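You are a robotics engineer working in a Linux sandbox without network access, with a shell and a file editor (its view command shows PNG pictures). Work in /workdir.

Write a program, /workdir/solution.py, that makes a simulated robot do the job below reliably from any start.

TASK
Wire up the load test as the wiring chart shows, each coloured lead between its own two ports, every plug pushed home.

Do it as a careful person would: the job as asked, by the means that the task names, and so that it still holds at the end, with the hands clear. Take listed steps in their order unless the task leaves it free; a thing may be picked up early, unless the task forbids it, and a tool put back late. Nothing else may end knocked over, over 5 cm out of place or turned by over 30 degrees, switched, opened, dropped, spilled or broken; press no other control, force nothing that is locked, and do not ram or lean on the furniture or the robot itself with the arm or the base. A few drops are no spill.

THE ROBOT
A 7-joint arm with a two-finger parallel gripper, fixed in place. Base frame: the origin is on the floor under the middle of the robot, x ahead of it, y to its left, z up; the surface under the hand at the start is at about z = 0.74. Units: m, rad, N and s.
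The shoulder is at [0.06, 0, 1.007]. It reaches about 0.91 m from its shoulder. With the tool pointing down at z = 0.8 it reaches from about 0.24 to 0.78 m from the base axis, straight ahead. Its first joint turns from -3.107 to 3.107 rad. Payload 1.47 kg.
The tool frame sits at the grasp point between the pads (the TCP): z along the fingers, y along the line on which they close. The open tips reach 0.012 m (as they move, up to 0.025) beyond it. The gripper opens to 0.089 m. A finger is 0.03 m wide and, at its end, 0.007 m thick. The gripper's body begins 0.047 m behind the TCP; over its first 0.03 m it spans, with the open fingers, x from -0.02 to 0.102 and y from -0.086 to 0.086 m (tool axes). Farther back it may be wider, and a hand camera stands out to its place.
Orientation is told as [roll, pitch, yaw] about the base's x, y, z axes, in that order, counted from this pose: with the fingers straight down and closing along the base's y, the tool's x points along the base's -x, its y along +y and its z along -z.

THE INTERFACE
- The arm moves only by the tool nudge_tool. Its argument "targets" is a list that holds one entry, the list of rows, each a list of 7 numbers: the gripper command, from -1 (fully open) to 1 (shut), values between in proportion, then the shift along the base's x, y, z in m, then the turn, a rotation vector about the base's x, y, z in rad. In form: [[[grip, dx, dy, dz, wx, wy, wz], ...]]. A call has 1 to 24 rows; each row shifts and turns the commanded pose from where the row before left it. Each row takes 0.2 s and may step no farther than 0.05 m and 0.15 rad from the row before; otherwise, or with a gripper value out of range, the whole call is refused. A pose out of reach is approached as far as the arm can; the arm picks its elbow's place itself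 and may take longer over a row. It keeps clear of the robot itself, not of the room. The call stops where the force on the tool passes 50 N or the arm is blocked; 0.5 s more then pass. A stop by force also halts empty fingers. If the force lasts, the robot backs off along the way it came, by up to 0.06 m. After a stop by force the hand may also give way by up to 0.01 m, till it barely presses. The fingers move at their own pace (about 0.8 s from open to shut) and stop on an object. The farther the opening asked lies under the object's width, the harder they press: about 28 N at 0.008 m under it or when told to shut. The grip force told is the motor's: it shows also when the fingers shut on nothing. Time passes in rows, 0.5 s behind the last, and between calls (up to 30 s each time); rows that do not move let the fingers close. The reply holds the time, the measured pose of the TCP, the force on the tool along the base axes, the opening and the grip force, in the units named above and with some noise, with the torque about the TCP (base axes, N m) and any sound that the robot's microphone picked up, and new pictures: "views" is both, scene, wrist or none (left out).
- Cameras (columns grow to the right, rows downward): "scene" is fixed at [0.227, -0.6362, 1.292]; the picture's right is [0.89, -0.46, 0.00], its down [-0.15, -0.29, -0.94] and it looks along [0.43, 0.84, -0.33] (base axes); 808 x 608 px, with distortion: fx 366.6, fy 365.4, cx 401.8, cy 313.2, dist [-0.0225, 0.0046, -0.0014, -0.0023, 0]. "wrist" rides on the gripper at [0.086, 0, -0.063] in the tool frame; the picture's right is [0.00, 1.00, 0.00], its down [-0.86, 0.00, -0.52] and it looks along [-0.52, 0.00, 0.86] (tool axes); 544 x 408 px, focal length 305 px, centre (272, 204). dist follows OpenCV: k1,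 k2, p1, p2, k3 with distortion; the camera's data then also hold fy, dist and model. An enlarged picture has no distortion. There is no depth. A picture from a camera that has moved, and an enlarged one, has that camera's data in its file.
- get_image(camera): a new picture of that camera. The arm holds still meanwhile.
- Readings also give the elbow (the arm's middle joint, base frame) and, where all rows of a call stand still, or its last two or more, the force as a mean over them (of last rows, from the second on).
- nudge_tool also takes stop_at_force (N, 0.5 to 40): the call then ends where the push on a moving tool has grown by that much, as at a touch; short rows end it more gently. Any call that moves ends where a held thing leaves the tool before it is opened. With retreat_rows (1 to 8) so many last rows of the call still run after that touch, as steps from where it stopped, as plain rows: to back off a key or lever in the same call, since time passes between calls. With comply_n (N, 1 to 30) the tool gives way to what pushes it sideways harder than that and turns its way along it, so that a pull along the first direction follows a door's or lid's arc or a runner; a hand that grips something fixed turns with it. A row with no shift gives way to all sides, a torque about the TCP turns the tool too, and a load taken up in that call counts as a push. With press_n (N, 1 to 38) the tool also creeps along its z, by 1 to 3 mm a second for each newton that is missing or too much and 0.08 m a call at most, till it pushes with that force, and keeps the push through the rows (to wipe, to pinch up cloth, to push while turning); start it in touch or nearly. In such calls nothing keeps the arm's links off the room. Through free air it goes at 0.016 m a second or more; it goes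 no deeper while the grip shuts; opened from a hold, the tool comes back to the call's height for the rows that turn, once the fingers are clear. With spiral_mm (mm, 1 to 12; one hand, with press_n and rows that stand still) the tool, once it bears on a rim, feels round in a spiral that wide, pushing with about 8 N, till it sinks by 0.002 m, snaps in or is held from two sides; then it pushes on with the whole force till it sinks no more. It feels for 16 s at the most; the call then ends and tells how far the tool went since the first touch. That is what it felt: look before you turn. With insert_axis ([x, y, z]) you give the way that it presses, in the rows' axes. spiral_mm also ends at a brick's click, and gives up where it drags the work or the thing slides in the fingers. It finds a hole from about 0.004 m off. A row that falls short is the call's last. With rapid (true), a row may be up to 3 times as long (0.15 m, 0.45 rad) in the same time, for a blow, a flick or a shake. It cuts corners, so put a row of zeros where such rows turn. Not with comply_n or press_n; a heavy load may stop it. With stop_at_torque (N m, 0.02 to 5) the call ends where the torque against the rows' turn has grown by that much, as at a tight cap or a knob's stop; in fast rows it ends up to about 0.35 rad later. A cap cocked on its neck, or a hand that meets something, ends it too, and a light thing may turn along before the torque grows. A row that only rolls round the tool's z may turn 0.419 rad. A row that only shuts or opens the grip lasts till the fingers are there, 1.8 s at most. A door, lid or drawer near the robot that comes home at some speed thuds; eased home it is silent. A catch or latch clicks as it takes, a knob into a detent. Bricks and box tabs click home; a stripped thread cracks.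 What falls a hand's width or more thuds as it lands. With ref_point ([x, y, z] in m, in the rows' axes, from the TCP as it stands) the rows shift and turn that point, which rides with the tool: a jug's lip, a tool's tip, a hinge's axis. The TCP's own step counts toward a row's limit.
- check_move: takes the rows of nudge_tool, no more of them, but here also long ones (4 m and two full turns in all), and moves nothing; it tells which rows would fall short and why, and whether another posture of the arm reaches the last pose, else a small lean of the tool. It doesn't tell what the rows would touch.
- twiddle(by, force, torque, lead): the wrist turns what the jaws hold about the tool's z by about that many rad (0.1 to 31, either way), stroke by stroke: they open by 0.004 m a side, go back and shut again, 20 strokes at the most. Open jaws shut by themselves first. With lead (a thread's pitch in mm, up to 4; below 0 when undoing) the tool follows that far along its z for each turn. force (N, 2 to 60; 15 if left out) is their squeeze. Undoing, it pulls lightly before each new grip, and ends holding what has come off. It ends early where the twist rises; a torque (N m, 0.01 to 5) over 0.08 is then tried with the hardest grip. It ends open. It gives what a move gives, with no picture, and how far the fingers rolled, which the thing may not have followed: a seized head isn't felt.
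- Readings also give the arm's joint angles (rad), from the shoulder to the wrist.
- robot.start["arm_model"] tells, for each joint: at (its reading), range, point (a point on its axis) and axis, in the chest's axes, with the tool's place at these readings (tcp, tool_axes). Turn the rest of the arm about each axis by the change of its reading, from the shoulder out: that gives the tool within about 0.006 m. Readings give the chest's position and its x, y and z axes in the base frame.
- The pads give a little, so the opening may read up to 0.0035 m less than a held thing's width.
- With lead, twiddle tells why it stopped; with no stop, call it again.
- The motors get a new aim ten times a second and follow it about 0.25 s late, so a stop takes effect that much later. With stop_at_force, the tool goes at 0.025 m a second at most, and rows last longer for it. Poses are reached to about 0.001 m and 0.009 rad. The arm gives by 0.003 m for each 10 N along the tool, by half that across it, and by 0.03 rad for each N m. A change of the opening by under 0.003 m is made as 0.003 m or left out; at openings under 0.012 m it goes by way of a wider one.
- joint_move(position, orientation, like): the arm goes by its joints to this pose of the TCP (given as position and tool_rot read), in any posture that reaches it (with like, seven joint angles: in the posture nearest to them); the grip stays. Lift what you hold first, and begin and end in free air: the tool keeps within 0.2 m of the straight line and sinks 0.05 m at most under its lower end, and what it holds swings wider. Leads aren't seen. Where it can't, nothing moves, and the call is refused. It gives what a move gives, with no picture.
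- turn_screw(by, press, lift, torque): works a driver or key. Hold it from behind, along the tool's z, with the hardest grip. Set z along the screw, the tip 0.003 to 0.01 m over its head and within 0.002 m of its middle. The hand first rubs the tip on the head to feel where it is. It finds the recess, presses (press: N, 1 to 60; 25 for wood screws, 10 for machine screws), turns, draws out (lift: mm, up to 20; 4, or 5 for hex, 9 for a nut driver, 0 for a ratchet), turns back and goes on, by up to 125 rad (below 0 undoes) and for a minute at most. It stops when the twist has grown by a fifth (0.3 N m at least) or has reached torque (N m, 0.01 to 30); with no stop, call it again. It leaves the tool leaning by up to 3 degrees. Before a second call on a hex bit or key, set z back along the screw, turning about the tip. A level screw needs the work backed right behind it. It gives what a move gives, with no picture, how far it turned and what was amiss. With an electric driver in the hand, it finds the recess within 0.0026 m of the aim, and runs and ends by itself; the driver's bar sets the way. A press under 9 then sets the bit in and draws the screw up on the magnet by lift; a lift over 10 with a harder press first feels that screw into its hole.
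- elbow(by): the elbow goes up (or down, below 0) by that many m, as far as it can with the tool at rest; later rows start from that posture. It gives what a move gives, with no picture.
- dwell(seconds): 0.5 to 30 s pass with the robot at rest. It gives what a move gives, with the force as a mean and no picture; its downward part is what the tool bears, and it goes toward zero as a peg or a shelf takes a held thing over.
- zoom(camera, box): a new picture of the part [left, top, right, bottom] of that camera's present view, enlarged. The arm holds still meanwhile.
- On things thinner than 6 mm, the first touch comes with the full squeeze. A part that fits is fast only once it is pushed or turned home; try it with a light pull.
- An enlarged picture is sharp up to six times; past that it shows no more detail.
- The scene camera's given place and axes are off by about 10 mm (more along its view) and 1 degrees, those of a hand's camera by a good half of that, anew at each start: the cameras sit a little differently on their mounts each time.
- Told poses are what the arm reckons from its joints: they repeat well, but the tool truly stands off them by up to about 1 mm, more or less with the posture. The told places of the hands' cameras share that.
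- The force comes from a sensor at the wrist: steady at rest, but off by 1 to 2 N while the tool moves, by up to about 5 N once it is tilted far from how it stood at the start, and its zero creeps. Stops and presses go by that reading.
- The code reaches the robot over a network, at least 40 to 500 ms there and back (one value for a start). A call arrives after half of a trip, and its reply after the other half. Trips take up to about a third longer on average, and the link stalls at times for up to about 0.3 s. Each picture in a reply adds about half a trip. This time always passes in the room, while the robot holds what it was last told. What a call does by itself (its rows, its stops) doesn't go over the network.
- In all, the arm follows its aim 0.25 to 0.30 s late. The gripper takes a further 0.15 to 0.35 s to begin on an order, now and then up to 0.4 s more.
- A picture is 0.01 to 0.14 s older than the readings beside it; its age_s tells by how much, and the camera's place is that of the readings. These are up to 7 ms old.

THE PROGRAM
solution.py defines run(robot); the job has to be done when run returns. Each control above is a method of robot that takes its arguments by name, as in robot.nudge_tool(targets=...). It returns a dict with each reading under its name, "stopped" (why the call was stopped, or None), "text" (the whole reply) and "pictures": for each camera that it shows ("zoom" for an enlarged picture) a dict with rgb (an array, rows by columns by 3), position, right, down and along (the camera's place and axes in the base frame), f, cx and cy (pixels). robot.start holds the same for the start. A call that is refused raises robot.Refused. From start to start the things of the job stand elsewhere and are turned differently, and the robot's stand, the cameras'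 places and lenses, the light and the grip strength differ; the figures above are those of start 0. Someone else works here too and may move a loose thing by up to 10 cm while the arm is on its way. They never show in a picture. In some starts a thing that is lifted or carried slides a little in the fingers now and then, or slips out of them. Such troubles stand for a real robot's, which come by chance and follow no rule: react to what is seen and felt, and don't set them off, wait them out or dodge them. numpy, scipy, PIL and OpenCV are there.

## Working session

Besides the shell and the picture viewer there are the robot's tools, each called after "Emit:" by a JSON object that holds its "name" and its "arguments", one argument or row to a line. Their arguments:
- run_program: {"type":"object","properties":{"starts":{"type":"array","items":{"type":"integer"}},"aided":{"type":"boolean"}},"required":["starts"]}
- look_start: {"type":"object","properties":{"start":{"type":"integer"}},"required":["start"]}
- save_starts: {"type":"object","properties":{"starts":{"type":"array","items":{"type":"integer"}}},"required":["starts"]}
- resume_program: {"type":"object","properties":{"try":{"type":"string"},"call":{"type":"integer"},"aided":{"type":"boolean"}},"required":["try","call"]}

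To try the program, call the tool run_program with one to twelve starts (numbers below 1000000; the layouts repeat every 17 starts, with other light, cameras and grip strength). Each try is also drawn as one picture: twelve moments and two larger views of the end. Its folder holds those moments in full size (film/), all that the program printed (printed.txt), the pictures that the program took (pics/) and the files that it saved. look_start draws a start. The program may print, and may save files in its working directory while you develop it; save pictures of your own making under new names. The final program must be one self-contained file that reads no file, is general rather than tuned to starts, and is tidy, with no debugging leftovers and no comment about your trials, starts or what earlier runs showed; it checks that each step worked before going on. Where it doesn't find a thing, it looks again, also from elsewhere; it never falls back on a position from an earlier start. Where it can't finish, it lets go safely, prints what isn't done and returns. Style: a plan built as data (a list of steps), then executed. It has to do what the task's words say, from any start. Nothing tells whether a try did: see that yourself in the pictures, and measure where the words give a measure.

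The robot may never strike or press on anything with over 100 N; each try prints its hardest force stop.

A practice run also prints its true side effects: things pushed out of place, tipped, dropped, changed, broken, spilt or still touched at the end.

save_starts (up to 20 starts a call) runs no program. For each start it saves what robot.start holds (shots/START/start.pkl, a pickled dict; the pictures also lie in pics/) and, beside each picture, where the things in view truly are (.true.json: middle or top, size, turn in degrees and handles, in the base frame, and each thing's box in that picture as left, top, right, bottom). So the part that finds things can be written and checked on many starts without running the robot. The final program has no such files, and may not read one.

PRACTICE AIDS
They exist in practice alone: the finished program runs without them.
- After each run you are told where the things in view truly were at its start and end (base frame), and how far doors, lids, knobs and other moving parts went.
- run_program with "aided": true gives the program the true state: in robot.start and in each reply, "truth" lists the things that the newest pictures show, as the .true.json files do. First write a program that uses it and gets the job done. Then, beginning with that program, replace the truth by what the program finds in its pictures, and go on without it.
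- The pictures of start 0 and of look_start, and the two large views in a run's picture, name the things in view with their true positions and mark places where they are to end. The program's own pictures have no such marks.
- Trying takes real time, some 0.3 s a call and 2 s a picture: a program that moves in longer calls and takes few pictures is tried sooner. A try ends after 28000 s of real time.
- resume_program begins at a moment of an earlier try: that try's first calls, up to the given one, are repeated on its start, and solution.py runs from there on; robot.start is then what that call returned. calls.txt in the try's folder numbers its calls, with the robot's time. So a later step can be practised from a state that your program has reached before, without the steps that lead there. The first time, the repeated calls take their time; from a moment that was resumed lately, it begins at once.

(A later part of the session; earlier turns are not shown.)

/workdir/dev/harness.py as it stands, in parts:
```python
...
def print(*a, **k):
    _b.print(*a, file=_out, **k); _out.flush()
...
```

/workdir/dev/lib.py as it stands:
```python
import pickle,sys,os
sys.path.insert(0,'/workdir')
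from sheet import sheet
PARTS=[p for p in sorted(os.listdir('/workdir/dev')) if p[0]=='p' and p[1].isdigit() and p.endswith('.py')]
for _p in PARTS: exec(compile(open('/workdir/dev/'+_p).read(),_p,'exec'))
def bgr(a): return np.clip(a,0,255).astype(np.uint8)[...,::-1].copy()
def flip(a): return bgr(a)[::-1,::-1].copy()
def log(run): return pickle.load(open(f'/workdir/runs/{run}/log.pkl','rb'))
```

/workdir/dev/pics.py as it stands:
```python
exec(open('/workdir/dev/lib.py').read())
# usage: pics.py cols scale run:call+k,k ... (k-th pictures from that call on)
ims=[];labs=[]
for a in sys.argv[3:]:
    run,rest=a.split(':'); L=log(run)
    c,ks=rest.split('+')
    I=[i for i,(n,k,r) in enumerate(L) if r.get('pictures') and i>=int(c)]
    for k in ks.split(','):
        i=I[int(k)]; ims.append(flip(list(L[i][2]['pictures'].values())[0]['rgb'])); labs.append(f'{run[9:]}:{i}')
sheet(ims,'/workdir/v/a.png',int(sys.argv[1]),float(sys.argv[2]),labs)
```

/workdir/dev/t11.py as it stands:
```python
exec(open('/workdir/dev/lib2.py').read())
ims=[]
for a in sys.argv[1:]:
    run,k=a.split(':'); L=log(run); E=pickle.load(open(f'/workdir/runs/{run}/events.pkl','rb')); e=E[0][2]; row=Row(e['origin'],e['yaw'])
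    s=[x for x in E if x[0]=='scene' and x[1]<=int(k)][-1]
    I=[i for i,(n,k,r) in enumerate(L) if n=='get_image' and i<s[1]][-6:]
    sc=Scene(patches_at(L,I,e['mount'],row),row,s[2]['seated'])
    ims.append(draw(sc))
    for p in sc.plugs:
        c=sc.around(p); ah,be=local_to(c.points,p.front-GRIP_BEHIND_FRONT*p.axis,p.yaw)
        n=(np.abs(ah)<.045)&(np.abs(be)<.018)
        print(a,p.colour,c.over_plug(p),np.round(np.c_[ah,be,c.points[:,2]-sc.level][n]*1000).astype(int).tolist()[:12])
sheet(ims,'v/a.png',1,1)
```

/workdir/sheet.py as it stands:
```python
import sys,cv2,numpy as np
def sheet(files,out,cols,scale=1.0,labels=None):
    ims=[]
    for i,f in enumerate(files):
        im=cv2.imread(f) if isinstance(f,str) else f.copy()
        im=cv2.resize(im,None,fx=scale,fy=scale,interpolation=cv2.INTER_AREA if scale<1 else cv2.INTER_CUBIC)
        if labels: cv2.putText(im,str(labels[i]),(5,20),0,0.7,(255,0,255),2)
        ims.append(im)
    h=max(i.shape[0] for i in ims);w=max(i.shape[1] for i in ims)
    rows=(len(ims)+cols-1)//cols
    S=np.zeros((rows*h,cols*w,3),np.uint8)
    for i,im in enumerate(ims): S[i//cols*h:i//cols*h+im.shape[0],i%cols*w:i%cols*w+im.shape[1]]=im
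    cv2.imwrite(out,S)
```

View /workdir/v/a.png

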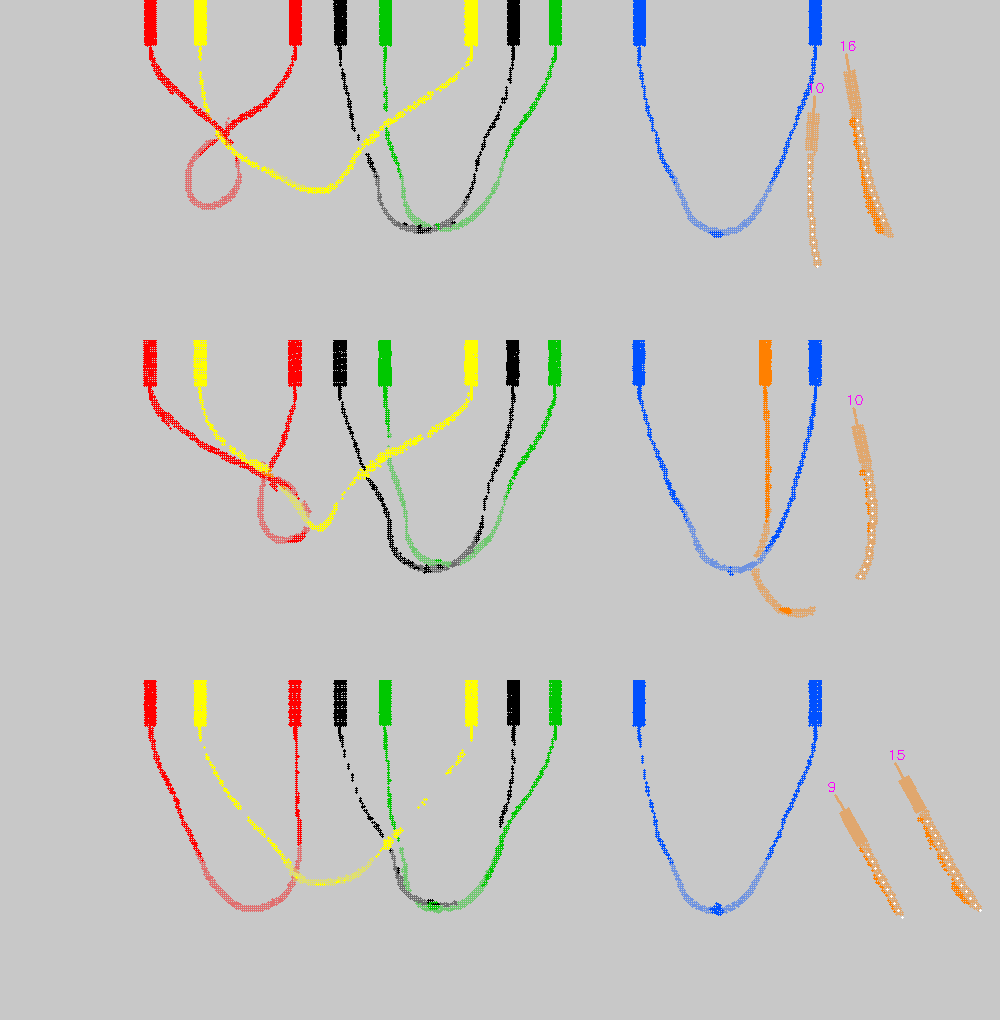

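```bash
cd /workdir; python dev/rep.py 009_start9 | cut -c1-260; awk '/\[311\]/{f=1} f{print} /\[345\]/{exit}' runs/009_start9/out.txt | cut -c1-260
```

```text
== 009_start9 steps 26 shifts 11 SEATED 12 real 2769
yel1  #36 (58,80,0) y-0 m0.07 dz0.3 t8 o12.3 I2 [0.9,-0.2,-0.0] -0.3 P0.3,-0.1,0.70 S fr6 F19 d16.9 r-0.6 u-1.0
blu9  #79 (539,162,0) y21 m0.04 dz0.4 t8 o12.3 I2 [0.2,-0.6,1.1] 1.5 P0.0,-0.4,0.75 S fr9 F33 d22.7 r0.3 u-2.6
red0  #127 (221,192,0) y20 m0.05 dz2.4 t8 o12.3 I2 [2.3,0.0,0.1] -0.4 P-0.0,-0.5,0.76 S fr13 F21 d16.8 r-0.2 u-0.8
yel5  #172 (127,80,0) y0 m0.07 dz0.2 t8 o12.3 I2 [0.7,-0.8,0.7] 0.8 P0.2,-0.1,0.75 S fr6 F17 d16.9 r-0.1 u-0.9
gre4  #218 (200,68,0) y-29 m0.04 dz0.4 t8 o12.3 I2 [0.6,-0.6,0.5] 0.6 P0.2,-0.0,0.70 S fr6 F16 d17.6 r-0.0 u-1.0
bla3  #264 (372,96,0) y-21 m0.08 dz0.1 t8 o12.3 I2 [0.1,-0.4,-0.2] -0.3 P-0.1,-0.2,0.72 S fr5 F15 d17.5 r-0.1 u-0.3
bla6  #311 (436,124,0) y-40 m0.07 dz0.8 t8 o12.3 I2 [0.4,-0.4,-3.1] -4.6 P0.0,0.0,0.10 U fr0 F2 d0.3 r66.5 u25.4 I2 [0.4,0.2,-0.4] -0.7 P0.0,0.0,0.13 U fr0 F11 d1.1 r65.2 u26.4 I2 [0.2,-0.6,-0.1] -0.2 P0.0,0.0,0.18 U fr0 F11 d1.3 r66.1 u27.5 I2 [0.3,0.6,-0.0] 
red2  #496  shift [244,99] -27 -> [269,161] -27 grip at -80 w 0.014 cost 24 dz 3.6 open 0.004
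bla6  #520 (458,84,0) y-41 m0.08 dz0.7 t8 o12.3 I2 [0.3,-0.4,1.3] 1.8 P0.4,0.6,0.69 U fr0 F15 d1.0 r22.1 u5.9 I2 [-0.0,-0.2,-3.6] -5.3 P0.0,0.0,0.37 U fr0 F16 d1.5 r52.2 u19.3 I2 [-0.4,0.2,0.9] 1.4 P0.2,0.7,0.54 U fr0 F11 d2.0 r37.2 u25.0 I2 [0.2,-0.2,-0.5] -0
bla6  #694 (441,83,0) y-28 m0.06 dz0.2 t8 o12.3 I2 [-0.5,-0.4,1.1] 1.8 P-0.1,-0.3,0.72 S fr10 F21 d17.0 r0.1 u-1.0
ora8  #737 (672,120,0) y-12 m0.05 dz0.6 t8 o12.3 I2 [0.4,-0.2,1.5] 2.1 P0.1,-0.2,0.71 S fr6 F25 d18.0 r-0.2 u-2.1
blu11 #782 (595,112,0) y28 m0.04 dz0.4 t8 o12.7 I2 [1.1,-0.4,0.5] 0.4 P-0.1,-0.2,0.73 S fr4 F14 d18.0 r0.2 u-0.9
ora10 #827 (738,147,0) y-64 m0.07 dz0.2 t8 o12.3 I2 [-0.2,-0.6,-0.0] -0.0 P-0.0,0.0,0.75 S fr7 F19 d17.0 r0.1 u-0.4
red2  #869  shift [238,101] -21 -> [264,163] -21 grip at -11 w 0.021 cost 28 dz 4.1 open 0.0084
red2  #892  shift [238,100] -19 -> [263,162] 0 grip at -25 w 0.021 cost 34 dz 5.0 open 0.0123
red2  #916  shift [257,147] -10 -> [349,185] 0 grip at -31 w 0.021 cost 31 dz 4.0 open 0.0123
red2  #940  shift [268,143] -21 -> [299,156] -21 grip at -11 w 0.021 cost 7 dz 3.4 open 0.0123
red2  #964  shift [286,148] -25 -> [363,180] 0 grip at -11 w 0.021 cost 21 dz 3.1 open 0.0123
gre7  #988  shift [246,56] -12 -> [277,69] 0 grip at -41 w 0.021 cost 5 dz 0.4 open 0.0123
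gre7  #1012 (280,73,0) y-11 m0.04 dz0.6 t8 o12.3 I2 [0.5,-0.6,0.8] 1.1 P0.0,0.0,0.72 S fr6 F18 d17.3 r0.1 u-0.8
red2  #1055  shift [303,145] -24 -> [277,83] 0 grip at -11 w 0.021 cost 24 dz 0.4 open 0.0131
red2  #1079  shift [277,108] -9 -> [370,146] -9 grip at -21 w 0.021 cost 5 dz 4.0 open 0.0123
red2  #1103  shift [281,111] -18 -> [314,111] -18 grip at -1 w 0.021 cost 5 dz 0.4 open 0.0127
red2  #1127  shift [323,111] -51 -> [390,111] 0 grip at -11 w 0.021 cost 1 dz 0.5 open 0.0127
red2  #1151 (344,126,0) y-12 m0.10 dz0.7 t8 o12.7 the lead did not follow (stopped in row 5: the held thing le
red2  #1176 (342,123,0) y-11 m0.10 dz0.4 t8 o12.7 I2 [2.1,-0.8,-1.0] -2.0 P0.2,0.2,0.77 S fr10 F14 d16.2 r0.3 u-0.8
   [311] t=500.7 nudge [-187.8  321.5 -152.8]  -> [0.3463, 0.4497, 0.8411] [-0.007, -0.14, 0.064] F[0.4, -0.4, -0.1] o0.0199 g0.1 q7=-1.429 ez=1.158 
   [312] get_image  
   [313] t=501.9 nudge [  3.7 -59.3 -19.4]  -> [0.3496, 0.3905, 0.8223] [0.002, -0.141, 0.073] F[0.2, -0.3, 0.1] o0.0199 g0.0 q7=-1.436 ez=1.1641 
   [314] get_image  
>> measure [436.5, 124.3, 0.0] yaw -40 misfit 0.07 moved 1.3 free z -1.3 pitch -0.1 misfit 0.11
   [315] t=505.0 nudge [ -0.9  -0.1 -49.6] {'stop_at_force': 7.0} -> [0.3494, 0.3909, 0.7723] [0.002, -0.141, 0.073] F[0.1, -0.5, 0.1] o0.0199 g0.0 q7=-1.386 ez=1.146 
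   [316] t=506.6 nudge [-0.7 -0.5 -8.6] {'stop_at_force': 4.0} -> [0.349, 0.3901, 0.7675] [0.0, -0.14, 0.082] F[0.2, -0.8, 0.4] o0.0199 g0.5 q7=-1.391 ez=1.1439 stopped in row 5: the force on the tool changed by as much as was asked; the commanded pose now lie
   [317] t=507.6 nudge [0.  0.  0.5]  -> [0.349, 0.3902, 0.7675] [0.002, -0.141, 0.082] F[0.0, -0.6, 0.0] o0.0199 g0.0 q7=-1.389 ez=1.1439 
   [318] t=508.8 nudge [0. 0. 0.]  -> [0.349, 0.3902, 0.7675] [0.002, -0.141, 0.082] F[0.1, -0.5, -0.2] o0.0123 g27.5 q7=-1.389 ez=1.1439  mean force: [0.13, -0.47, -0.02]
   [319] t=509.6 nudge [0. 0. 0.]  -> [0.349, 0.3902, 0.7675] [0.002, -0.141, 0.082] F[0.2, -0.4, -0.1] o0.0123 g28.2 q7=-1.389 ez=1.1439  mean force: [0.14, -0.39, -0.08]
>> grasped dz 0.8 tip [-39.0, 0.0, 25.6] tilt 8.1 open 0.0123
   [320] t=513.2 nudge [ 0.   0.  74.4] {'stop_at_force': 7.0} -> [0.349, 0.3901, 0.843] [0.002, -0.14, 0.08] F[0.1, -0.5, -0.2] o0.0123 g9.5 q7=-1.468 ez=1.1729 
   [321] t=516.2 nudge [-49.4  46.9  12.2] {'stop_at_force': 7.0} -> [0.3097, 0.4287, 0.8536] [-0.023, 0.15, 0.656] F[0.0, -0.6, 0.0] o0.0127 g27.8 q7=-2.082 ez=1.126  out of reach, approached as far as the arm can: row 12 (row 12: joint 1 at its end (1 is at 
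   [322] zoom [182, 248, 363, 384] 
>> inspect 2 [0.4, -0.4, -3.1] -4.6
   [323] t=517.3 nudge [ 44.   63.1 -46.5] {'stop_at_force': 7.0} -> [0.3141, 0.4329, 0.8509] [-0.012, 0.126, 0.665] F[-0.1, -0.4, 0.0] o0.0123 g27.6 q7=-2.091 ez=1.1251  out of reach, approached as far as the arm can: row 2 (row 2: joint 1 at its end (1 is at
   [324] zoom [224, 272, 405, 408] 
>> port r 0.0 u 0.0 match 0.10
   [325] t=521.8 nudge [ 46.6  66.  -43.8] {'stop_at_force': 7.0} -> [0.3544, 0.4569, 0.8314] [0.012, 0.005, 0.667] F[0.0, -0.4, -0.4] o0.0123 g28.2 q7=-2.094 ez=1.0928 
   [326] t=522.6 nudge [  8.4  44.1 -24.3] {'stop_at_force': 7.0} -> [0.3556, 0.4566, 0.8313] [0.012, 0.005, 0.665] F[-0.1, -0.3, -0.4] o0.0123 g27.7 q7=-2.096 ez=1.0928  out of reach, approached as far as the arm can: row 1 (row 1: joint 1 at its end (1 is at
   [327] t=523.6 nudge [0. 0. 0.]  -> [0.3555, 0.4566, 0.8313] [0.012, 0.005, 0.665] F[-0.2, -0.4, -0.4] o0.0123 g28.1 q7=-2.096 ez=1.0928  mean force: [-0.05, -0.34, -0.37]
>> push d -41.3 r 30.6 u 21.6  F 0.0 r 0.0 u 0.0 lead 0.0 
   [328] t=524.8 nudge [1.8 1.8 0. ]  -> [0.3576, 0.4574, 0.8312] [0.018, -0.002, 0.665] F[0.0, -0.3, -0.2] o0.0123 g27.8 q7=-2.1 ez=1.093  mean force: [0.08, -0.21, -0.12]
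>> push d -39.1 r 31.4 u 21.8  F -0.2 r 0.0 u 0.2 lead 0.5 
   [329] t=526.3 nudge [1.8 1.8 0. ]  -> [0.3589, 0.4583, 0.8311] [0.018, -0.002, 0.665] F[-0.2, -0.2, -0.2] o0.0123 g28.2 q7=-2.103 ez=1.0919  mean force: [0.0, -0.24, -0.14]
>> push d -37.6 r 31.7 u 21.7  F -0.1 r -0.0 u 0.2 lead 1.4 
   [330] t=527.5 nudge [1.8 1.8 0. ]  -> [0.3609, 0.4577, 0.8309] [0.017, -0.002, 0.656] F[0.1, -0.2, -0.3] o0.0123 g27.8 q7=-2.1 ez=1.0919  mean force: [0.02, -0.4, -0.27]
>> push d -36.6 r 33.9 u 21.5  F -0.0 r 0.1 u 0.1 lead 2.9 
   [331] t=528.7 nudge [1.8 1.8 0. ]  -> [0.3621, 0.4588, 0.8313] [0.017, -0.002, 0.656] F[0.0, -0.5, -0.1] o0.0123 g27.8 q7=-2.103 ez=1.092  mean force: [0.12, -0.41, -0.06]
>> push d -35.0 r 34.0 u 21.9  F -0.1 r 0.2 u 0.3 lead 3.8 
   [332] t=529.9 nudge [1.8 1.7 0.1]  -> [0.3646, 0.4583, 0.8312] [0.017, -0.002, 0.656] F[-0.1, -0.3, -0.4] o0.0123 g27.9 q7=-2.103 ez=1.0881  mean force: [0.18, -0.29, -0.35]
>> push d -33.6 r 36.1 u 21.8  F -0.2 r 0.1 u 0.0 lead 4.9 
   [333] t=531.1 nudge [1.8 1.8 0. ]  -> [0.3657, 0.4593, 0.8322] [0.017, -0.002, 0.647] F[-0.1, -0.3, 0.0] o0.0123 g27.9 q7=-2.098 ez=1.089  mean force: [0.03, -0.36, -0.06]
>> push d -32.1 r 36.5 u 22.8  F -0.0 r 0.1 u 0.3 lead 5.9 
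   [334] t=532.3 nudge [1.8 1.8 0.1]  -> [0.3677, 0.4599, 0.832] [0.017, -0.002, 0.647] F[0.2, -0.5, -0.2] o0.0123 g27.8 q7=-2.103 ez=1.0882  mean force: [0.09, -0.37, -0.2]
>> push d -30.3 r 37.5 u 22.6  F -0.1 r 0.1 u 0.2 lead 6.5 
   [335] t=533.5 nudge [1.8 1.8 0. ]  -> [0.3697, 0.4591, 0.832] [0.025, -0.009, 0.648] F[0.1, -0.4, -0.2] o0.0123 g27.6 q7=-2.105 ez=1.0883  mean force: [0.08, -0.44, -0.2]
>> push d -29.3 r 39.3 u 22.8  F -0.0 r 0.2 u 0.2 lead 8.2 
   [336] t=534.7 nudge [1.8 1.7 0. ]  -> [0.3707, 0.4602, 0.8322] [0.023, -0.008, 0.639] F[0.0, -0.4, -0.2] o0.0123 g27.9 q7=-2.1 ez=1.0883  mean force: [-0.03, -0.45, -0.19]
>> push d -27.9 r 39.6 u 23.0  F 0.1 r 0.1 u 0.2 lead 9.2 
   [337] t=536.0 nudge [1.8 1.8 0. ]  -> [0.3729, 0.4595, 0.8319] [0.024, -0.008, 0.639] F[0.1, -0.2, -0.2] o0.0123 g28.1 q7=-2.103 ez=1.0883  mean force: [0.03, -0.27, -0.2]
>> push d -26.8 r 41.6 u 22.7  F -0.1 r 0.0 u 0.2 lead 10.7 
   [338] t=537.2 nudge [1.8 1.8 0. ]  -> [0.3749, 0.4601, 0.832] [0.024, -0.008, 0.639] F[-0.3, -0.4, -0.2] o0.0123 g27.7 q7=-2.108 ez=1.088  mean force: [-0.24, -0.33, -0.21]
>> push d -25.0 r 42.6 u 22.8  F 0.1 r -0.1 u 0.2 lead 11.3 
   [339] t=538.4 nudge [1.7 1.8 0. ]  -> [0.377, 0.4609, 0.8328] [0.024, -0.009, 0.63] F[-0.1, -0.4, -0.4] o0.0123 g28.1 q7=-2.105 ez=1.0879  mean force: [-0.13, -0.37, -0.47]
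>> push d -23.0 r 43.9 u 23.6  F 0.1 r -0.0 u -0.1 lead 11.8 
   [340] t=539.6 nudge [ 1.8  1.8 -0. ]  -> [0.3787, 0.4608, 0.8328] [0.024, -0.009, 0.63] F[-0.1, -0.3, -0.6] o0.0123 g28.0 q7=-2.11 ez=1.0879  mean force: [-0.04, -0.23, -0.49]
>> push d -21.8 r 45.2 u 23.6  F -0.1 r -0.1 u -0.1 lead 13.1 
   [341] t=540.9 nudge [ 1.8  1.8 -0. ]  -> [0.3808, 0.4611, 0.8327] [0.03, -0.014, 0.619] F[0.1, -0.5, -0.3] o0.0123 g27.3 q7=-2.103 ez=1.087  mean force: [0.0, -0.47, -0.25]
>> push d -20.1 r 46.7 u 23.7  F 0.1 r 0.1 u 0.1 lead 13.9 
   [342] t=542.1 nudge [1.8 1.8 0. ]  -> [0.3826, 0.461, 0.8325] [0.029, -0.014, 0.621] F[-0.2, -0.4, -0.3] o0.0123 g28.0 q7=-2.107 ez=1.087  mean force: [-0.23, -0.39, -0.25]
>> push d -18.9 r 48.0 u 23.5  F 0.2 r -0.1 u 0.1 lead 15.2 
   [343] t=543.3 nudge [1.8 1.8 0. ]  -> [0.3842, 0.461, 0.8328] [0.029, -0.014, 0.621] F[0.0, -0.3, -0.5] o0.0123 g27.8 q7=-2.11 ez=1.087  mean force: [-0.05, -0.35, -0.41]
>> push d -17.7 r 49.2 u 23.8  F 0.0 r 0.0 u -0.0 lead 16.6 
   [344] t=544.5 nudge [ 1.8  1.8 -0. ]  -> [0.3863, 0.4615, 0.8327] [0.03, -0.014, 0.611] F[-0.2, -0.5, -0.3] o0.0123 g27.3 q7=-2.107 ez=1.087  mean force: [-0.14, -0.39, -0.18]
>> push d -15.9 r 50.7 u 23.7  F 0.1 r -0.0 u 0.2 lead 17.3 
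   [345] t=545.7 nudge [1.8 1.8 0. ]  -> [0.3886, 0.4614, 0.8338] [0.03, -0.016, 0.611] F[0.0, -0.4, -0.3] o0.0123 g27.9 q7=-2.112 ez=1.0879  mean force: [-0.07, -0.45, -0.23]
```

```bash
cd /workdir; cat > dev/t12.py <<'E'
exec(open('/workdir/dev/lib.py').read())
np.set_printoptions(precision=2,suppress=True,linewidth=200)
L=log('009_start9')
print(L[0][2]['arm_model'])
for i in list(range(1,40,3))+list(range(40,330,14))+[321,323]:
    n,k,r=L[i]
    if 'joint angles' in r and n!='get_image': print(i,n[:5],np.array(r['joint angles']),np.array(r['elbow']),np.array(r['position']))
print(L[321][2]['text']); print(L[320][2]['text'])
for s in (0,3,5,14,16,9):
    L=log(f'009_start{s}'); J=np.array([r['joint angles'] for n,k,r in L[40:] if 'joint angles' in r]); print(s,J.min(0),J.max(0), sum('out of reach' in r['text'] for n,k,r in L if 'text' in r), sum(n=='joint_move' for n,k,r in L), sum(n=='elbow' for n,k,r in L))
E
python dev/t12.py
```

```text
{'at': [1.22243, -0.62832, -0.5997, 2.15531, -0.33929, 1.52908, -2.411], 'range': [[-3.05433, 3.05433], [-2.02458, 2.05949], [-3.05433, 3.05433], [-0.05236, 3.15905], [-3.05433, 3.05433], [-1.65806, 3.10669], [-3.05433, 3.05433]], 'point': [[0.06, 0.0, 0.0], [0.06, 0.0, 0.0], [0.0012, -0.1619, 0.237], [0.041, -0.139, 0.2625], [0.3151, 0.0726, 0.3212], [0.3151, 0.0726, 0.3212], [0.3717, 0.1233, 0.2242]], 'axis': [[0.0, 0.0, 1.0], [-0.94, 0.3413, 0.0], [-0.2006, -0.5525, 0.809], [-0.6201, 0.711, 0.3317], [0.7432, 0.6677, -0.0418], [-0.6683, 0.7439, -0.0008], [0.0004, -0.0007, -1.0]], 'slides': [False, False, False, False, False, False, False], 'tcp': [0.3717, 0.1232, 0.0744], 'tool_axes': [[-1.0, -0.0014, -0.0004], [-0.0014, 1.0, -0.0007], [0.0004, -0.0007, -1.0]]}
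1 joint [ 0.63 -0.51 -0.18  2.43 -0.19  1.09 -2.52] [-0.01 -0.07  1.29] [0.4  0.13 1.01]
4 nudge [ 1.24 -1.12  0.08  2.73 -0.14  0.97 -2.76] [-0.02 -0.23  1.18] [0.16 0.28 1.08]
10 nudge [ 0.99  0.23  0.28  2.16 -0.35  0.29 -1.81] [0.11 0.1  1.28] [0.23 0.56 0.9 ]
13 joint [ 0.69 -0.51  0.13  2.44  0.16  1.09  2.55] [-0.02 -0.06  1.29] [0.29 0.28 1.01]
16 nudge [-1.62 -0.22  2.06  2.38  1.58  0.72  1.57] [0.11 0.08 1.29] [0.48 0.29 0.87]
22 nudge [ 0.84 -0.29  0.25  2.42 -1.98  0.25 -0.95] [ 0.03 -0.02  1.3 ] [0.29 0.46 1.04]
28 nudge [ 2.53 -0.5  -1.33  2.   -0.45  1.4  -2.57] [ 0.2  -0.03  1.27] [0.3  0.36 0.99]
34 nudge [ 1.32  0.81  0.58  0.88 -0.32  1.62 -2.17] [0.09 0.24 1.18] [0.03 0.64 0.99]
40 nudge [ 1.22  0.96  0.45  1.27 -0.57  0.93 -2.11] [0.13 0.26 1.13] [0.12 0.68 0.77]
54 nudge [ 1.15  1.02  0.51  1.1  -0.49  0.94 -2.26] [0.15 0.26 1.12] [0.15 0.72 0.81]
82 nudge [0.59 0.09 0.09 2.44 0.12 0.49 2.57] [0.12 0.05 1.29] [0.4  0.28 0.82]
96 nudge [ 1.13  0.46 -0.33  2.01  0.27  0.54  2.98] [0.15 0.15 1.25] [0.45 0.41 0.81]
110 nudge [ 1.15  0.54 -0.36  1.88  0.3   0.61  2.97] [0.16 0.17 1.23] [0.47 0.43 0.81]
138 nudge [ 1.49  0.89 -0.01  1.08  0.38  1.19 -2.62] [0.08 0.26 1.15] [0.05 0.69 0.86]
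152 nudge [ 1.45  1.01 -0.03  1.1   0.42  0.72 -2.73] [0.09 0.27 1.12] [0.12 0.76 0.81]
166 nudge [ 1.24 -0.07 -0.27  2.03  0.    1.29 -2.95] [0.08 0.02 1.3 ] [0.3  0.36 0.99]
180 nudge [ 1.42  0.76  0.02  1.57 -0.14  0.71 -2.4 ] [0.1  0.24 1.18] [0.16 0.64 0.77]
194 nudge [ 1.12  0.53 -0.02  1.84 -0.08  0.61 -2.76] [0.14 0.17 1.23] [0.34 0.53 0.81]
208 nudge [ 1.4   0.46  0.17  1.35  0.    1.42 -2.38] [0.08 0.17 1.25] [0.07 0.58 0.99]
236 nudge [ 1.08  0.63  0.19  1.69 -0.26  0.71 -2.51] [0.15 0.19 1.21] [0.27 0.59 0.81]
250 nudge [ 1.07  0.62  0.21  1.61 -0.26  0.81 -2.52] [0.15 0.19 1.22] [0.28 0.6  0.84]
264 nudge [ 3.06 -1.11 -1.59  1.91 -1.25  1.39 -1.75] [0.33 0.03 1.13] [0.33 0.47 0.87]
278 nudge [ 1.14  0.61  0.24  1.52 -0.02  1.2  -2.57] [0.14 0.2  1.22] [0.18 0.56 0.85]
292 nudge [ 1.18  0.76  0.15  1.44 -0.23  0.85 -2.49] [0.14 0.22 1.18] [0.25 0.63 0.81]
320 nudge [ 2.81 -0.96 -1.63  2.14 -1.21  1.22 -1.47] [ 0.31 -0.03  1.17] [0.35 0.39 0.84]
321 nudge [ 3.06 -1.15 -1.61  1.85 -1.05  1.51 -2.08] [0.33 0.03 1.13] [0.31 0.43 0.85]
323 nudge [ 3.06 -1.15 -1.62  1.85 -1.07  1.49 -2.09] [0.33 0.03 1.13] [0.31 0.43 0.85]
clock: 516.2
position: [0.3097, 0.4287, 0.8536]
tool_rot: [-0.023, 0.15, 0.656]
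contact_force: [0.0, -0.6, 0.0]
torque: [0.08, -0.01, -0.02]
opening: 0.0127
finger_force: 27.8
joint angles: [3.061, -1.145, -1.613, 1.85, -1.047, 1.511, -2.082]
elbow: [0.3308, 0.0309, 1.126]
out of reach, approached as far as the arm can: row 12 (row 12: joint 1 at its end (1 is at the shoulder); short by 0.003 m and 0.035 rad)
joints allow a turn about the tool's z of: [5.061, -0.873]
chest position: [0.0, -0.0001, 1.0071]
chest axes: [[1.0, 0.0, 0.0], [0.0, 1.0, 0.0], [0.0, 0.0, 1.0]]
clock: 513.2
position: [0.349, 0.3901, 0.843]
tool_rot: [0.002, -0.14, 0.08]
contact_force: [0.1, -0.5, -0.2]
torque: [0.06, 0.02, 0.0]
opening: 0.0123
finger_force: 9.5
joint angles: [2.815, -0.958, -1.628, 2.143, -1.21, 1.222, -1.468]
elbow: [0.3059, -0.0281, 1.1729]
joints allow a turn about the tool's z of: [4.712, -1.571]
chest position: [0.0, -0.0001, 1.0071]
chest axes: [[1.0, 0.0, 0.0], [0.0, 1.0, 0.0], [0.0, 0.0, 1.0]]
0 [-0.97 -1.05 -1.82  0.56 -1.06  0.49 -3.07] [2.77 1.34 1.84 2.43 1.   1.87 3.07] 7 6 7
3 [-1.09 -0.62 -0.35  0.77 -1.63  0.32 -2.95] [1.52 1.44 2.06 2.44 0.58 2.02 3.06] 8 15 1
5 [-2.97 -1.2  -2.23  0.83 -1.23  0.38 -3.08] [3.06 0.91 2.12 2.58 1.12 1.88 3.06] 10 14 0
14 [-1.16 -1.01 -2.18  0.31 -1.25  0.46 -3.06] [2.57 1.44 0.57 2.44 1.36 1.9  3.06] 22 7 18
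16 [-2.52 -1.23 -2.13  0.81 -1.31  0.26 -3.06] [3.06 0.85 2.21 2.58 0.88 1.81 3.06] 6 12 0
9 [-0.91 -1.4  -1.83  0.84 -1.57  0.31 -3.06] [3.07 1.11 1.86 2.52 0.62 1.89 3.06] 30 10 0
```

```bash
cd /workdir; python dev/t11.py 009_start9:36 009_start9:496 009_start9:940 009_start9:1079 | cut -c1-100; python dev/pics.py 3 1.0 009_start9:930+0,1,2 && cp v/a.png v/b.png;  python dev/t11.py 009_start9:36 009_start9:496 009_start9:940 009_start9:1079 >/dev/null
```

```text
009_start9:36 red 1 [[-15, -17, 2], [-17, -16, 2], [-19, -16, 2], [-20, -13, 2], [-21, -15, 2], [-22
009_start9:36 red 0 [[-26, -17, -2], [-27, -17, -2], [-28, -14, -2], [-29, -16, -4], [-30, -17, -2],
009_start9:36 orange 0 []
009_start9:36 orange 0 []
009_start9:36 yellow 0 []
009_start9:36 yellow 1 [[-25, -4, 8]]
009_start9:36 green 0 []
009_start9:36 green 0 []
009_start9:36 blue 0 []
009_start9:36 blue 0 []
009_start9:36 black 0 []
009_start9:36 black 0 []
009_start9:496 red 87 [[-34, -2, 8], [-36, -3, 8], [-39, -3, 8], [-38, -4, 8], [-41, -4, 8], [-40, -
009_start9:496 orange 0 []
009_start9:496 orange 2 [[-21, 3, 10], [-23, 3, 8]]
009_start9:496 green 46 [[-9, -5, 0], [-8, -7, 0], [-12, -5, 3], [-14, -4, 3], [-17, -4, 3], [-20, -
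009_start9:496 blue 0 []
009_start9:496 black 4 [[44, -7, 38], [42, -8, 38], [44, -10, 38], [41, -9, 38], [39, -11, 38], [37,
009_start9:940 red 24 [[-39, 3, 10], [-38, -1, 8], [-41, 2, 12], [-40, 0, 10], [-39, -1, 8], [-43, 3
009_start9:940 green 34 [[15, 14, 38], [14, 14, 38], [12, 14, 38], [10, 13, 38], [6, 12, 38], [-45, 
009_start9:1079 red 52 [[17, -4, 12], [15, -5, 12], [13, -5, 12], [-10, -5, 2], [-12, -5, 2], [-16, 
```

View /workdir/v/a.png

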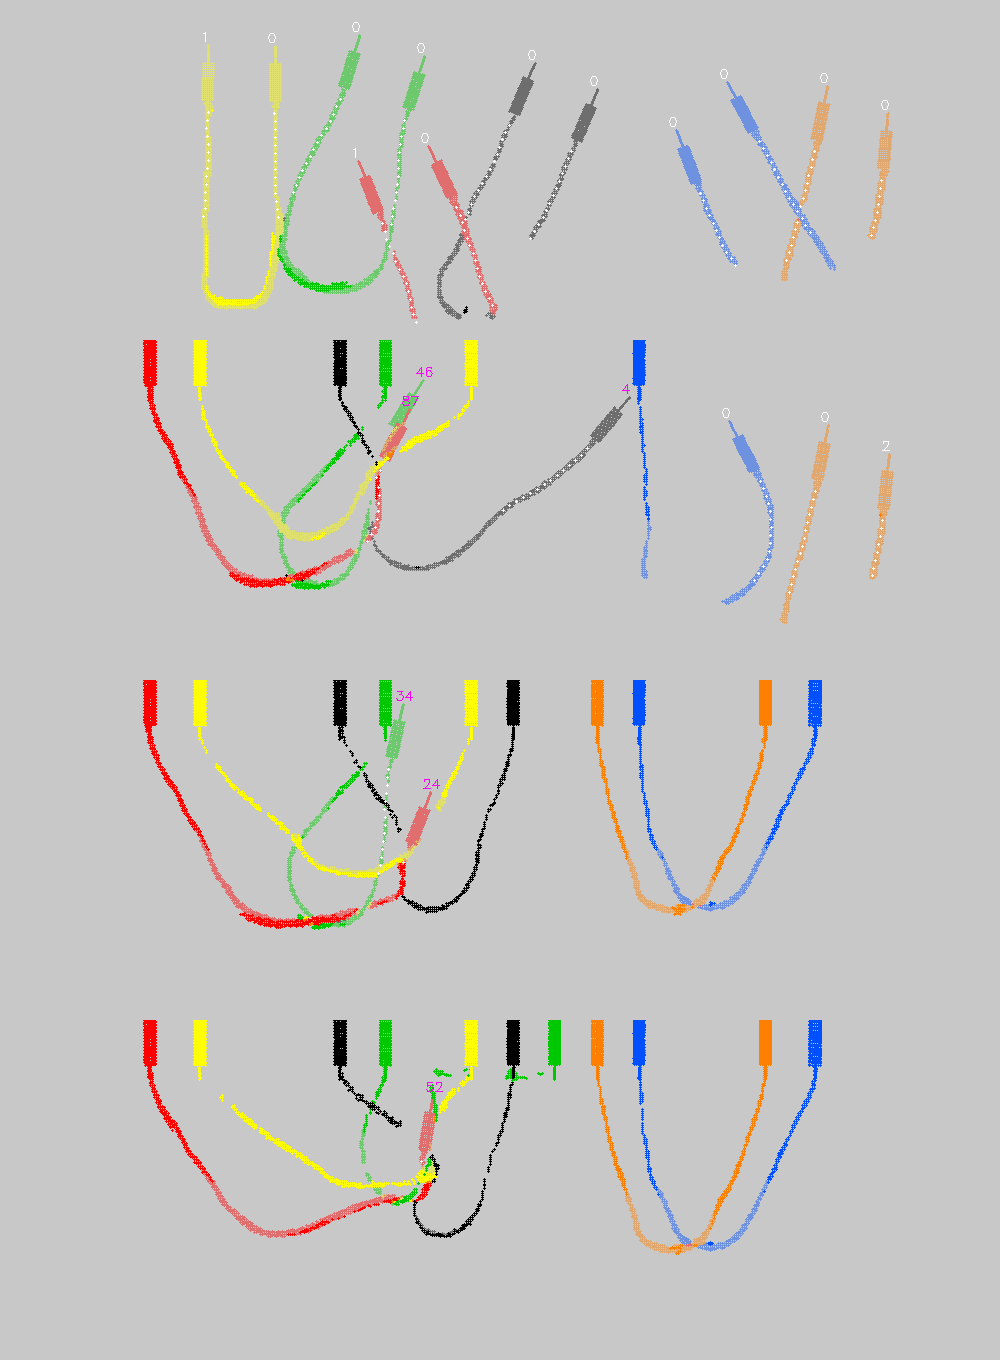

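View /workdir/v/b.png

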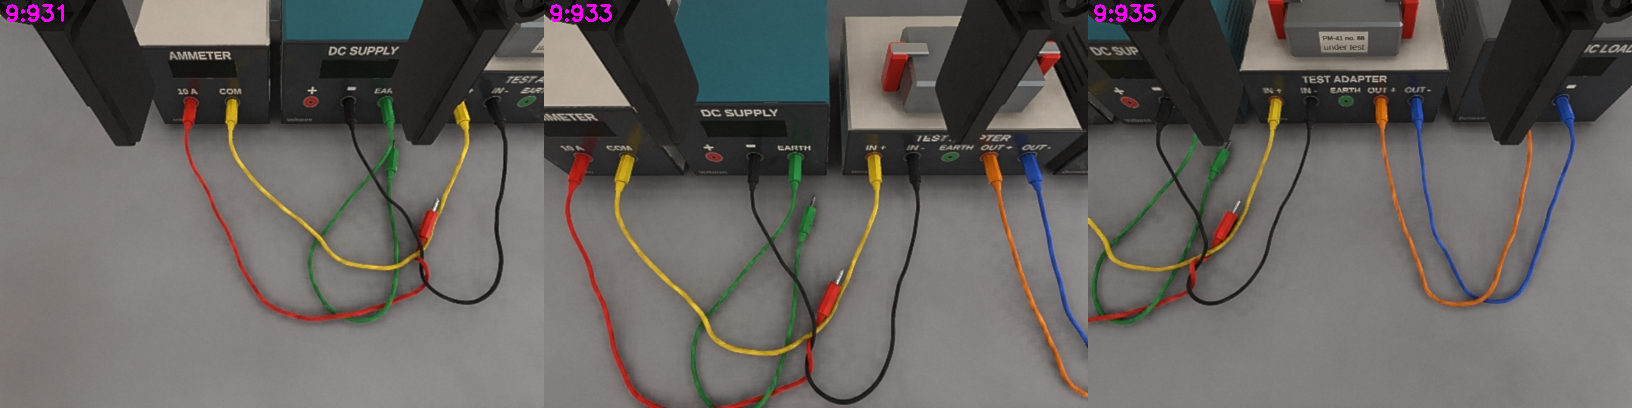

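```bash
cd /workdir; python dev/rep.py 009_start5 009_start16 009_start0 009_start3 009_start14| grep -v shift\ | cut -c1-150; ls runs/009_start5; cat runs/009_start5/printed.txt | head -60 | cut -c1-200
```

```text
== 009_start5 steps 16 shifts 4 SEATED 12 real 1236
red2  #34 (147,104,0) y4 m0.03 dz0.2 t8 o12.5 I2 [0.2,-0.6,-0.0] -0.1 P0.4,-0.2,0.69 S fr3 F12 d17.7 r-0.1 u-0.4
gre4  #76 (222,98,0) y-14 m0.06 dz0.4 t8 o12.5 I2 [1.2,0.0,-0.0] -0.3 P0.3,0.1,0.70 S fr6 F19 d17.0 r-0.4 u-0.8
blu11 #119 (593,76,0) y-19 m0.05 dz0.1 t8 o12.5 I2 [0.6,0.0,0.4] 0.5 P-0.0,-0.3,0.75 S fr5 F11 d17.1 r-0.6 u-0.8
ora10 #162 (769,101,0) y-2 m0.09 dz1.1 t8 o12.5 I2 [1.3,-0.4,0.2] -0.1 P-0.2,1.2,0.73 S fr3 F13 d18.1 r-0.0 u-0.9
bla3  #205 (396,64,0) y8 m0.05 dz1.4 t8 o12.5 I2 [1.3,-1.0,-1.0] -1.9 P0.2,2.0,0.72 S fr3 F11 d18.6 r0.3 u-1.8
bla6  #277 (459,108,0) y-66 m0.14 dz0.4 t8 o12.7 I2 [-2.6,0.0,0.7] 1.8 P0.0,0.0,0.73 S fr3 F19 d17.9 r-0.3 u-1.9
blu9  #322 (525,56,0) y-14 m0.04 dz1.0 t8 o12.7 I2 [1.1,0.2,1.3] 1.7 P-0.3,1.0,0.75 S fr7 F27 d19.3 r-0.6 u-2.9
ora8  #366 (687,98,0) y6 m0.05 dz0.2 t8 o12.5 I2 [1.1,-0.6,1.0] 1.2 P-0.1,0.1,0.72 S fr2 F13 d17.6 r0.1 u-2.0
gre7  #436 (285,85,0) y-14 m0.05 dz1.5 t8 o12.5 I2 [0.7,0.0,0.7] 0.9 P0.2,1.6,0.71 S fr4 F18 d19.6 r-0.4 u-1.9
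yel5  #482 (65,176,0) y-14 m0.06 dz0.1 t8 o12.5 I2 [-0.5,-0.6,0.6] 1.0 P0.2,0.1,0.74 S fr6 F19 d18.4 r0.1 u-1.3
yel1  #527 (-9,154,0) y66 m0.08 dz1.8 t8 o12.5 I2 [0.7,0.2,0.3] 0.2 P-0.1,2.3,0.71 S fr5 F14 d19.7 r-0.6 u-2.0
red0  #627 (1,79,0) y10 m0.03 dz-0.2 t8 o12.5 I2 [0.8,0.0,0.1] -0.1 P0.5,0.0,0.73 S fr4 F13 d17.7 r-0.6 u-1.1
== 009_start16 steps 14 shifts 2 SEATED 12 real 1096
red2  #36 (163,134,0) y-8 m0.04 dz0.5 t8 o12.4 I2 [1.0,0.6,0.2] 0.1 P-0.1,0.0,0.76 S fr6 F16 d17.1 r-0.2 u-0.5
gre4  #79 (263,118,0) y-5 m0.09 dz0.6 t8 o12.4 I2 [0.6,0.4,0.3] 0.3 P-0.1,0.0,0.75 S fr7 F18 d17.5 r-0.1 u-0.6
blu9  #122 (490,89,0) y16 m0.05 dz0.6 t8 o12.4 I2 [0.6,0.2,1.0] 1.3 P-0.3,-0.0,0.77 S fr3 F11 d18.1 r0.3 u-0.7
bla3  #165 (376,72,0) y-14 m0.05 dz0.6 t8 o12.4 I2 [-0.2,0.4,-0.2] -0.3 P-0.1,-0.1,0.78 S fr6 F16 d17.7 r0.2 u-0.3
ora10 #210 (648,140,0) y13 m0.04 dz0.7 t8 o12.4 I2 [1.2,0.4,0.1] -0.1 P-0.2,-0.2,0.76 S fr8 F18 d16.9 r0.3 u-0.0
gre7  #254 (333,124,0) y0 m0.09 dz0.6 t8 o12.4 I2 [1.0,0.6,1.0] 1.2 P-0.0,-0.0,0.78 S fr5 F12 d17.1 r-0.3 u-0.9
bla6  #297 (446,89,0) y-40 m0.11 dz0.8 t8 o12.4 I2 [-0.6,0.4,0.9] 1.5 P-0.2,-0.2,0.76 S fr2 F9 d16.6 r0.2 u-0.6
blu11 #338 (556,69,0) y17 m0.05 dz0.5 t8 o12.4 I2 [0.8,0.8,0.3] 0.2 P-0.2,-0.0,0.77 S fr3 F12 d17.7 r-0.2 u-0.2
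ora8  #382 (575,155,0) y7 m0.04 dz0.7 t8 o12.9 I2 [-0.3,1.2,2.0] 3.2 P-0.1,0.1,0.74 S fr5 F32 d24.6 r-0.7 u-4.2
yel5  #429 (25,149,0) y-3 m0.07 dz0.5 t8 o12.4 I2 [0.5,0.0,1.0] 1.4 P-0.2,0.1,0.72 S fr5 F17 d17.0 r0.8 u-1.0
red0  #474 (93,121,0) y-19 m0.04 dz0.8 t8 o12.9 I2 [-0.3,0.6,-0.2] -0.2 P-0.1,0.0,0.79 S fr4 F12 d17.2 r-0.3 u-0.1
yel1  #570 (-8,109,0) y52 m0.07 dz0.8 t8 o12.9 I2 [0.7,0.0,2.0] 2.7 P-0.1,0.3,0.78 S fr6 F22 d18.7 r0.4 u-1.7
== 009_start0 steps 24 shifts 12 SEATED 12 real 1547
red2  #34 (146,80,0) y14 m0.04 dz-0.4 t8 o12.5 I2 [0.3,0.2,-0.4] -0.7 P-0.1,-0.2,0.71 S fr8 F17 d16.8 r0.2 u-1.0
yel1  #76 (62,60,0) y-8 m0.07 dz-0.3 t8 o12.5 I2 [-0.6,0.4,0.2] 0.6 P-0.0,-0.1,0.68 S fr5 F15 d17.6 r-0.1 u-1.0
ora10 #119 (649,103,0) y10 m0.05 dz-0.4 t8 o12.5 I2 [-0.6,0.2,-0.1] 0.1 P-0.1,-0.2,0.69 S fr5 F16 d19.0 r0.3 u-0.5
blu11 #163 (569,91,0) y11 m0.03 dz-0.3 t8 o12.5 I2 [-0.8,0.2,-0.3] -0.2 P-0.1,-0.2,0.69 S fr6 F17 d18.6 r0.3 u-0.4
blu9  #206 (501,103,0) y10 m0.04 dz-0.2 t8 o12.9 I2 [-0.5,0.2,-0.1] 0.0 P0.1,-0.2,0.72 S fr5 F18 d19.1 r0.3 u-0.8
gre4  #249 (281,88,0) y-5 m0.04 dz-0.3 t8 o12.5 I2 [0.3,0.4,-0.1] -0.3 P-0.1,-0.1,0.61 S fr6 F16 d17.7 r0.1 u-0.8
yel5  #291 (-5,51,0) y-7 m0.08 dz-0.3 t8 o12.5 I2 [0.9,-1.0,-0.7] -1.3 P-0.2,0.0,0.71 S fr5 F14 d17.0 r1.5 u-1.1
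red0  #336 (213,64,0) y15 m0.03 dz3.9 t8 o12.5 I2 [1.1,0.8,0.0] -0.3 P0.0,0.1,0.71 S fr5 F12 d17.4 r-0.5 u-1.1
bla3  #379 (396,61,0) y-7 m0.05 dz-0.3 t8 o12.5 I2 [-0.2,0.4,-0.0] 0.0 P-0.3,-0.2,0.71 S fr2 F8 d16.6 r0.1 u-0.7
gre7  #422 (350,94,0) y-2 m0.03 dz-0.4 t8 o12.5 I2 [0.4,0.2,0.5] 0.6 P-0.1,0.0,0.64 S fr5 F16 d18.5 r0.2 u-1.6
bla6  #489 (456,78,0) y-31 m0.10 dz-0.3 t8 o12.5 I2 [-1.4,0.2,0.1] 0.7 P-0.0,-0.1,0.71 S fr5 F11 d17.8 r0.0 u-0.6
ora8  #802 (701,107,0) y8 m0.04 dz-0.5 t8 o12.5 I2 [-0.1,0.2,0.3] 0.5 P-0.3,-0.1,0.70 S fr7 F20 d18.6 r0.4 u-1.3
== 009_start3 steps 14 shifts 2 SEATED 12 real 1094
blu9  #36 (516,155,0) y4 m0.05 dz0.3 t8 o12.2 I2 [-0.0,0.4,0.6] 0.9 P-0.1,-0.1,0.76 S fr4 F13 d18.3 r-0.0 u-0.8
yel1  #81 (24,91,0) y25 m0.08 dz0.2 t8 o12.2 I2 [-0.1,0.2,0.3] 0.4 P0.0,-0.3,0.75 S fr4 F14 d18.2 r0.3 u-0.7
red0  #124 (157,66,0) y10 m0.02 dz0.7 t8 o12.2 I2 [0.5,0.8,0.2] 0.1 P0.1,0.3,0.77 S fr5 F18 d18.5 r-0.6 u-0.9
red2  #168 (229,49,0) y-19 m0.03 dz0.7 t8 o12.2 I2 [0.5,0.4,0.0] -0.1 P-0.1,0.7,0.74 S fr7 F20 d18.4 r-0.1 u-0.8
gre4  #211 (255,76,0) y1 m0.06 dz0.9 t8 o12.2 I2 [1.2,0.8,0.5] 0.4 P0.0,0.8,0.73 S fr5 F16 d17.4 r-0.6 u-1.4
bla3  #253 (356,118,0) y-20 m0.04 dz0.9 t8 o12.2 I2 [0.7,0.8,0.4] 0.4 P-0.0,0.8,0.73 S fr3 F9 d17.0 r-0.4 u-0.9
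bla6  #296 (426,134,0) y-19 m0.05 dz0.7 t8 o12.2 I2 [-0.0,0.4,1.1] 1.7 P-0.2,0.7,0.74 S fr2 F15 d18.2 r0.1 u-1.7
gre7  #338 (321,76,0) y-11 m0.04 dz0.4 t8 o12.2 I2 [0.2,0.4,1.0] 1.4 P-0.3,0.6,0.70 S fr4 F15 d18.8 r0.2 u-1.5
yel5  #380 (88,66,0) y22 m0.07 dz0.5 t8 o12.2 I2 [0.9,0.4,1.2] 1.6 P-0.1,0.5,0.74 S fr5 F16 d16.6 r-0.1 u-1.7
blu11 #423 (586,150,0) y5 m0.04 dz0.1 t8 o12.2 I2 [1.4,0.6,-0.0] -0.4 P-0.3,0.5,0.74 S fr4 F10 d16.6 r-0.0 u-1.2
ora10 #521 (759,100,0) y6 m0.03 dz0.3 t8 o12.2 I2 [0.1,0.2,-0.3] -0.4 P-0.3,0.1,0.74 S fr4 F13 d17.7 r0.4 u-0.4
ora8  #567 (696,145,0) y-0 m0.03 dz0.2 t8 o12.9 I2 [0.0,0.6,0.7] 1.1 P-0.0,0.1,0.75 S fr5 F14 d18.1 r0.1 u-1.3
== 009_start14 steps 30 shifts 20 SEATED 10 real 1554
red2  #40 (145,75,0) y-38 m0.03 dz1.0 t8 o12.4 I2 [0.6,-1.4,1.2] 1.6 P-0.3,-0.1,0.72 S fr6 F17 d17.9 r0.5 u-0.7
yel1  #84 (45,150,0) y24 m0.07 dz0.9 t8 o12.4 I2 [0.7,-0.4,1.5] 2.0 P-0.3,-0.2,0.59 S fr4 F10 d17.1 r-0.1 u-0.2
red0  #126 (199,117,0) y-32 m0.03 dz0.8 t8 o12.4 I2 [1.0,-0.6,0.3] 0.1 P-0.4,-0.1,0.73 S fr9 F21 d16.9 r-0.1 u-0.1
gre4  #170 (304,137,0) y-10 m0.04 dz0.9 t8 o12.4 I2 [1.8,-0.4,0.5] 0.3 P-0.4,-0.4,0.70 S fr7 F11 d16.0 r-0.1 u0.2
bla3  #211 (418,85,0) y-10 m0.06 dz1.0 t8 o12.4 I2 [1.5,-0.4,0.3] 0.0 P-0.5,0.0,0.70 S fr7 F17 d16.1 r0.3 u-0.3
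gre7  #255 (371,149,0) y-10 m0.02 dz1.0 t8 o12.8 I2 [0.6,-0.2,1.4] 2.0 P-0.4,-0.2,0.72 S fr3 F18 d18.4 r-0.2 u-0.9
bla6  #298 (486,99,0) y-49 m0.11 dz0.9 t8 o12.4 I2 [0.6,-0.4,1.0] 1.3 P-0.3,-0.2,0.74 S fr7 F9 d16.0 r-0.2 u-0.4
blu9  #339 (577,50,0) y-4 m0.04 dz1.1 t8 o12.4 I2 [1.3,-0.2,1.0] 1.1 P-0.1,-0.2,0.72 S fr7 F14 d15.7 r-0.5 u-0.4
yel5  #381 (-29,171,0) y19 m0.07 dz1.0 t8 o12.8 I2 [0.8,-0.4,0.4] 0.3 P-0.4,-0.3,0.75 S fr6 F15 d16.5 r0.1 u-0.3
blu11 #425 (645,57,0) y-4 m0.02 dz0.9 t8 o12.4 I2 [0.8,-0.6,0.5] 0.4 P-0.1,-0.5,0.75 S fr12 F18 d15.5 r0.0 u0.4
calls.txt
events.pkl
film
film.png
log.pkl
out.txt
pics
printed.txt
solution.py
```

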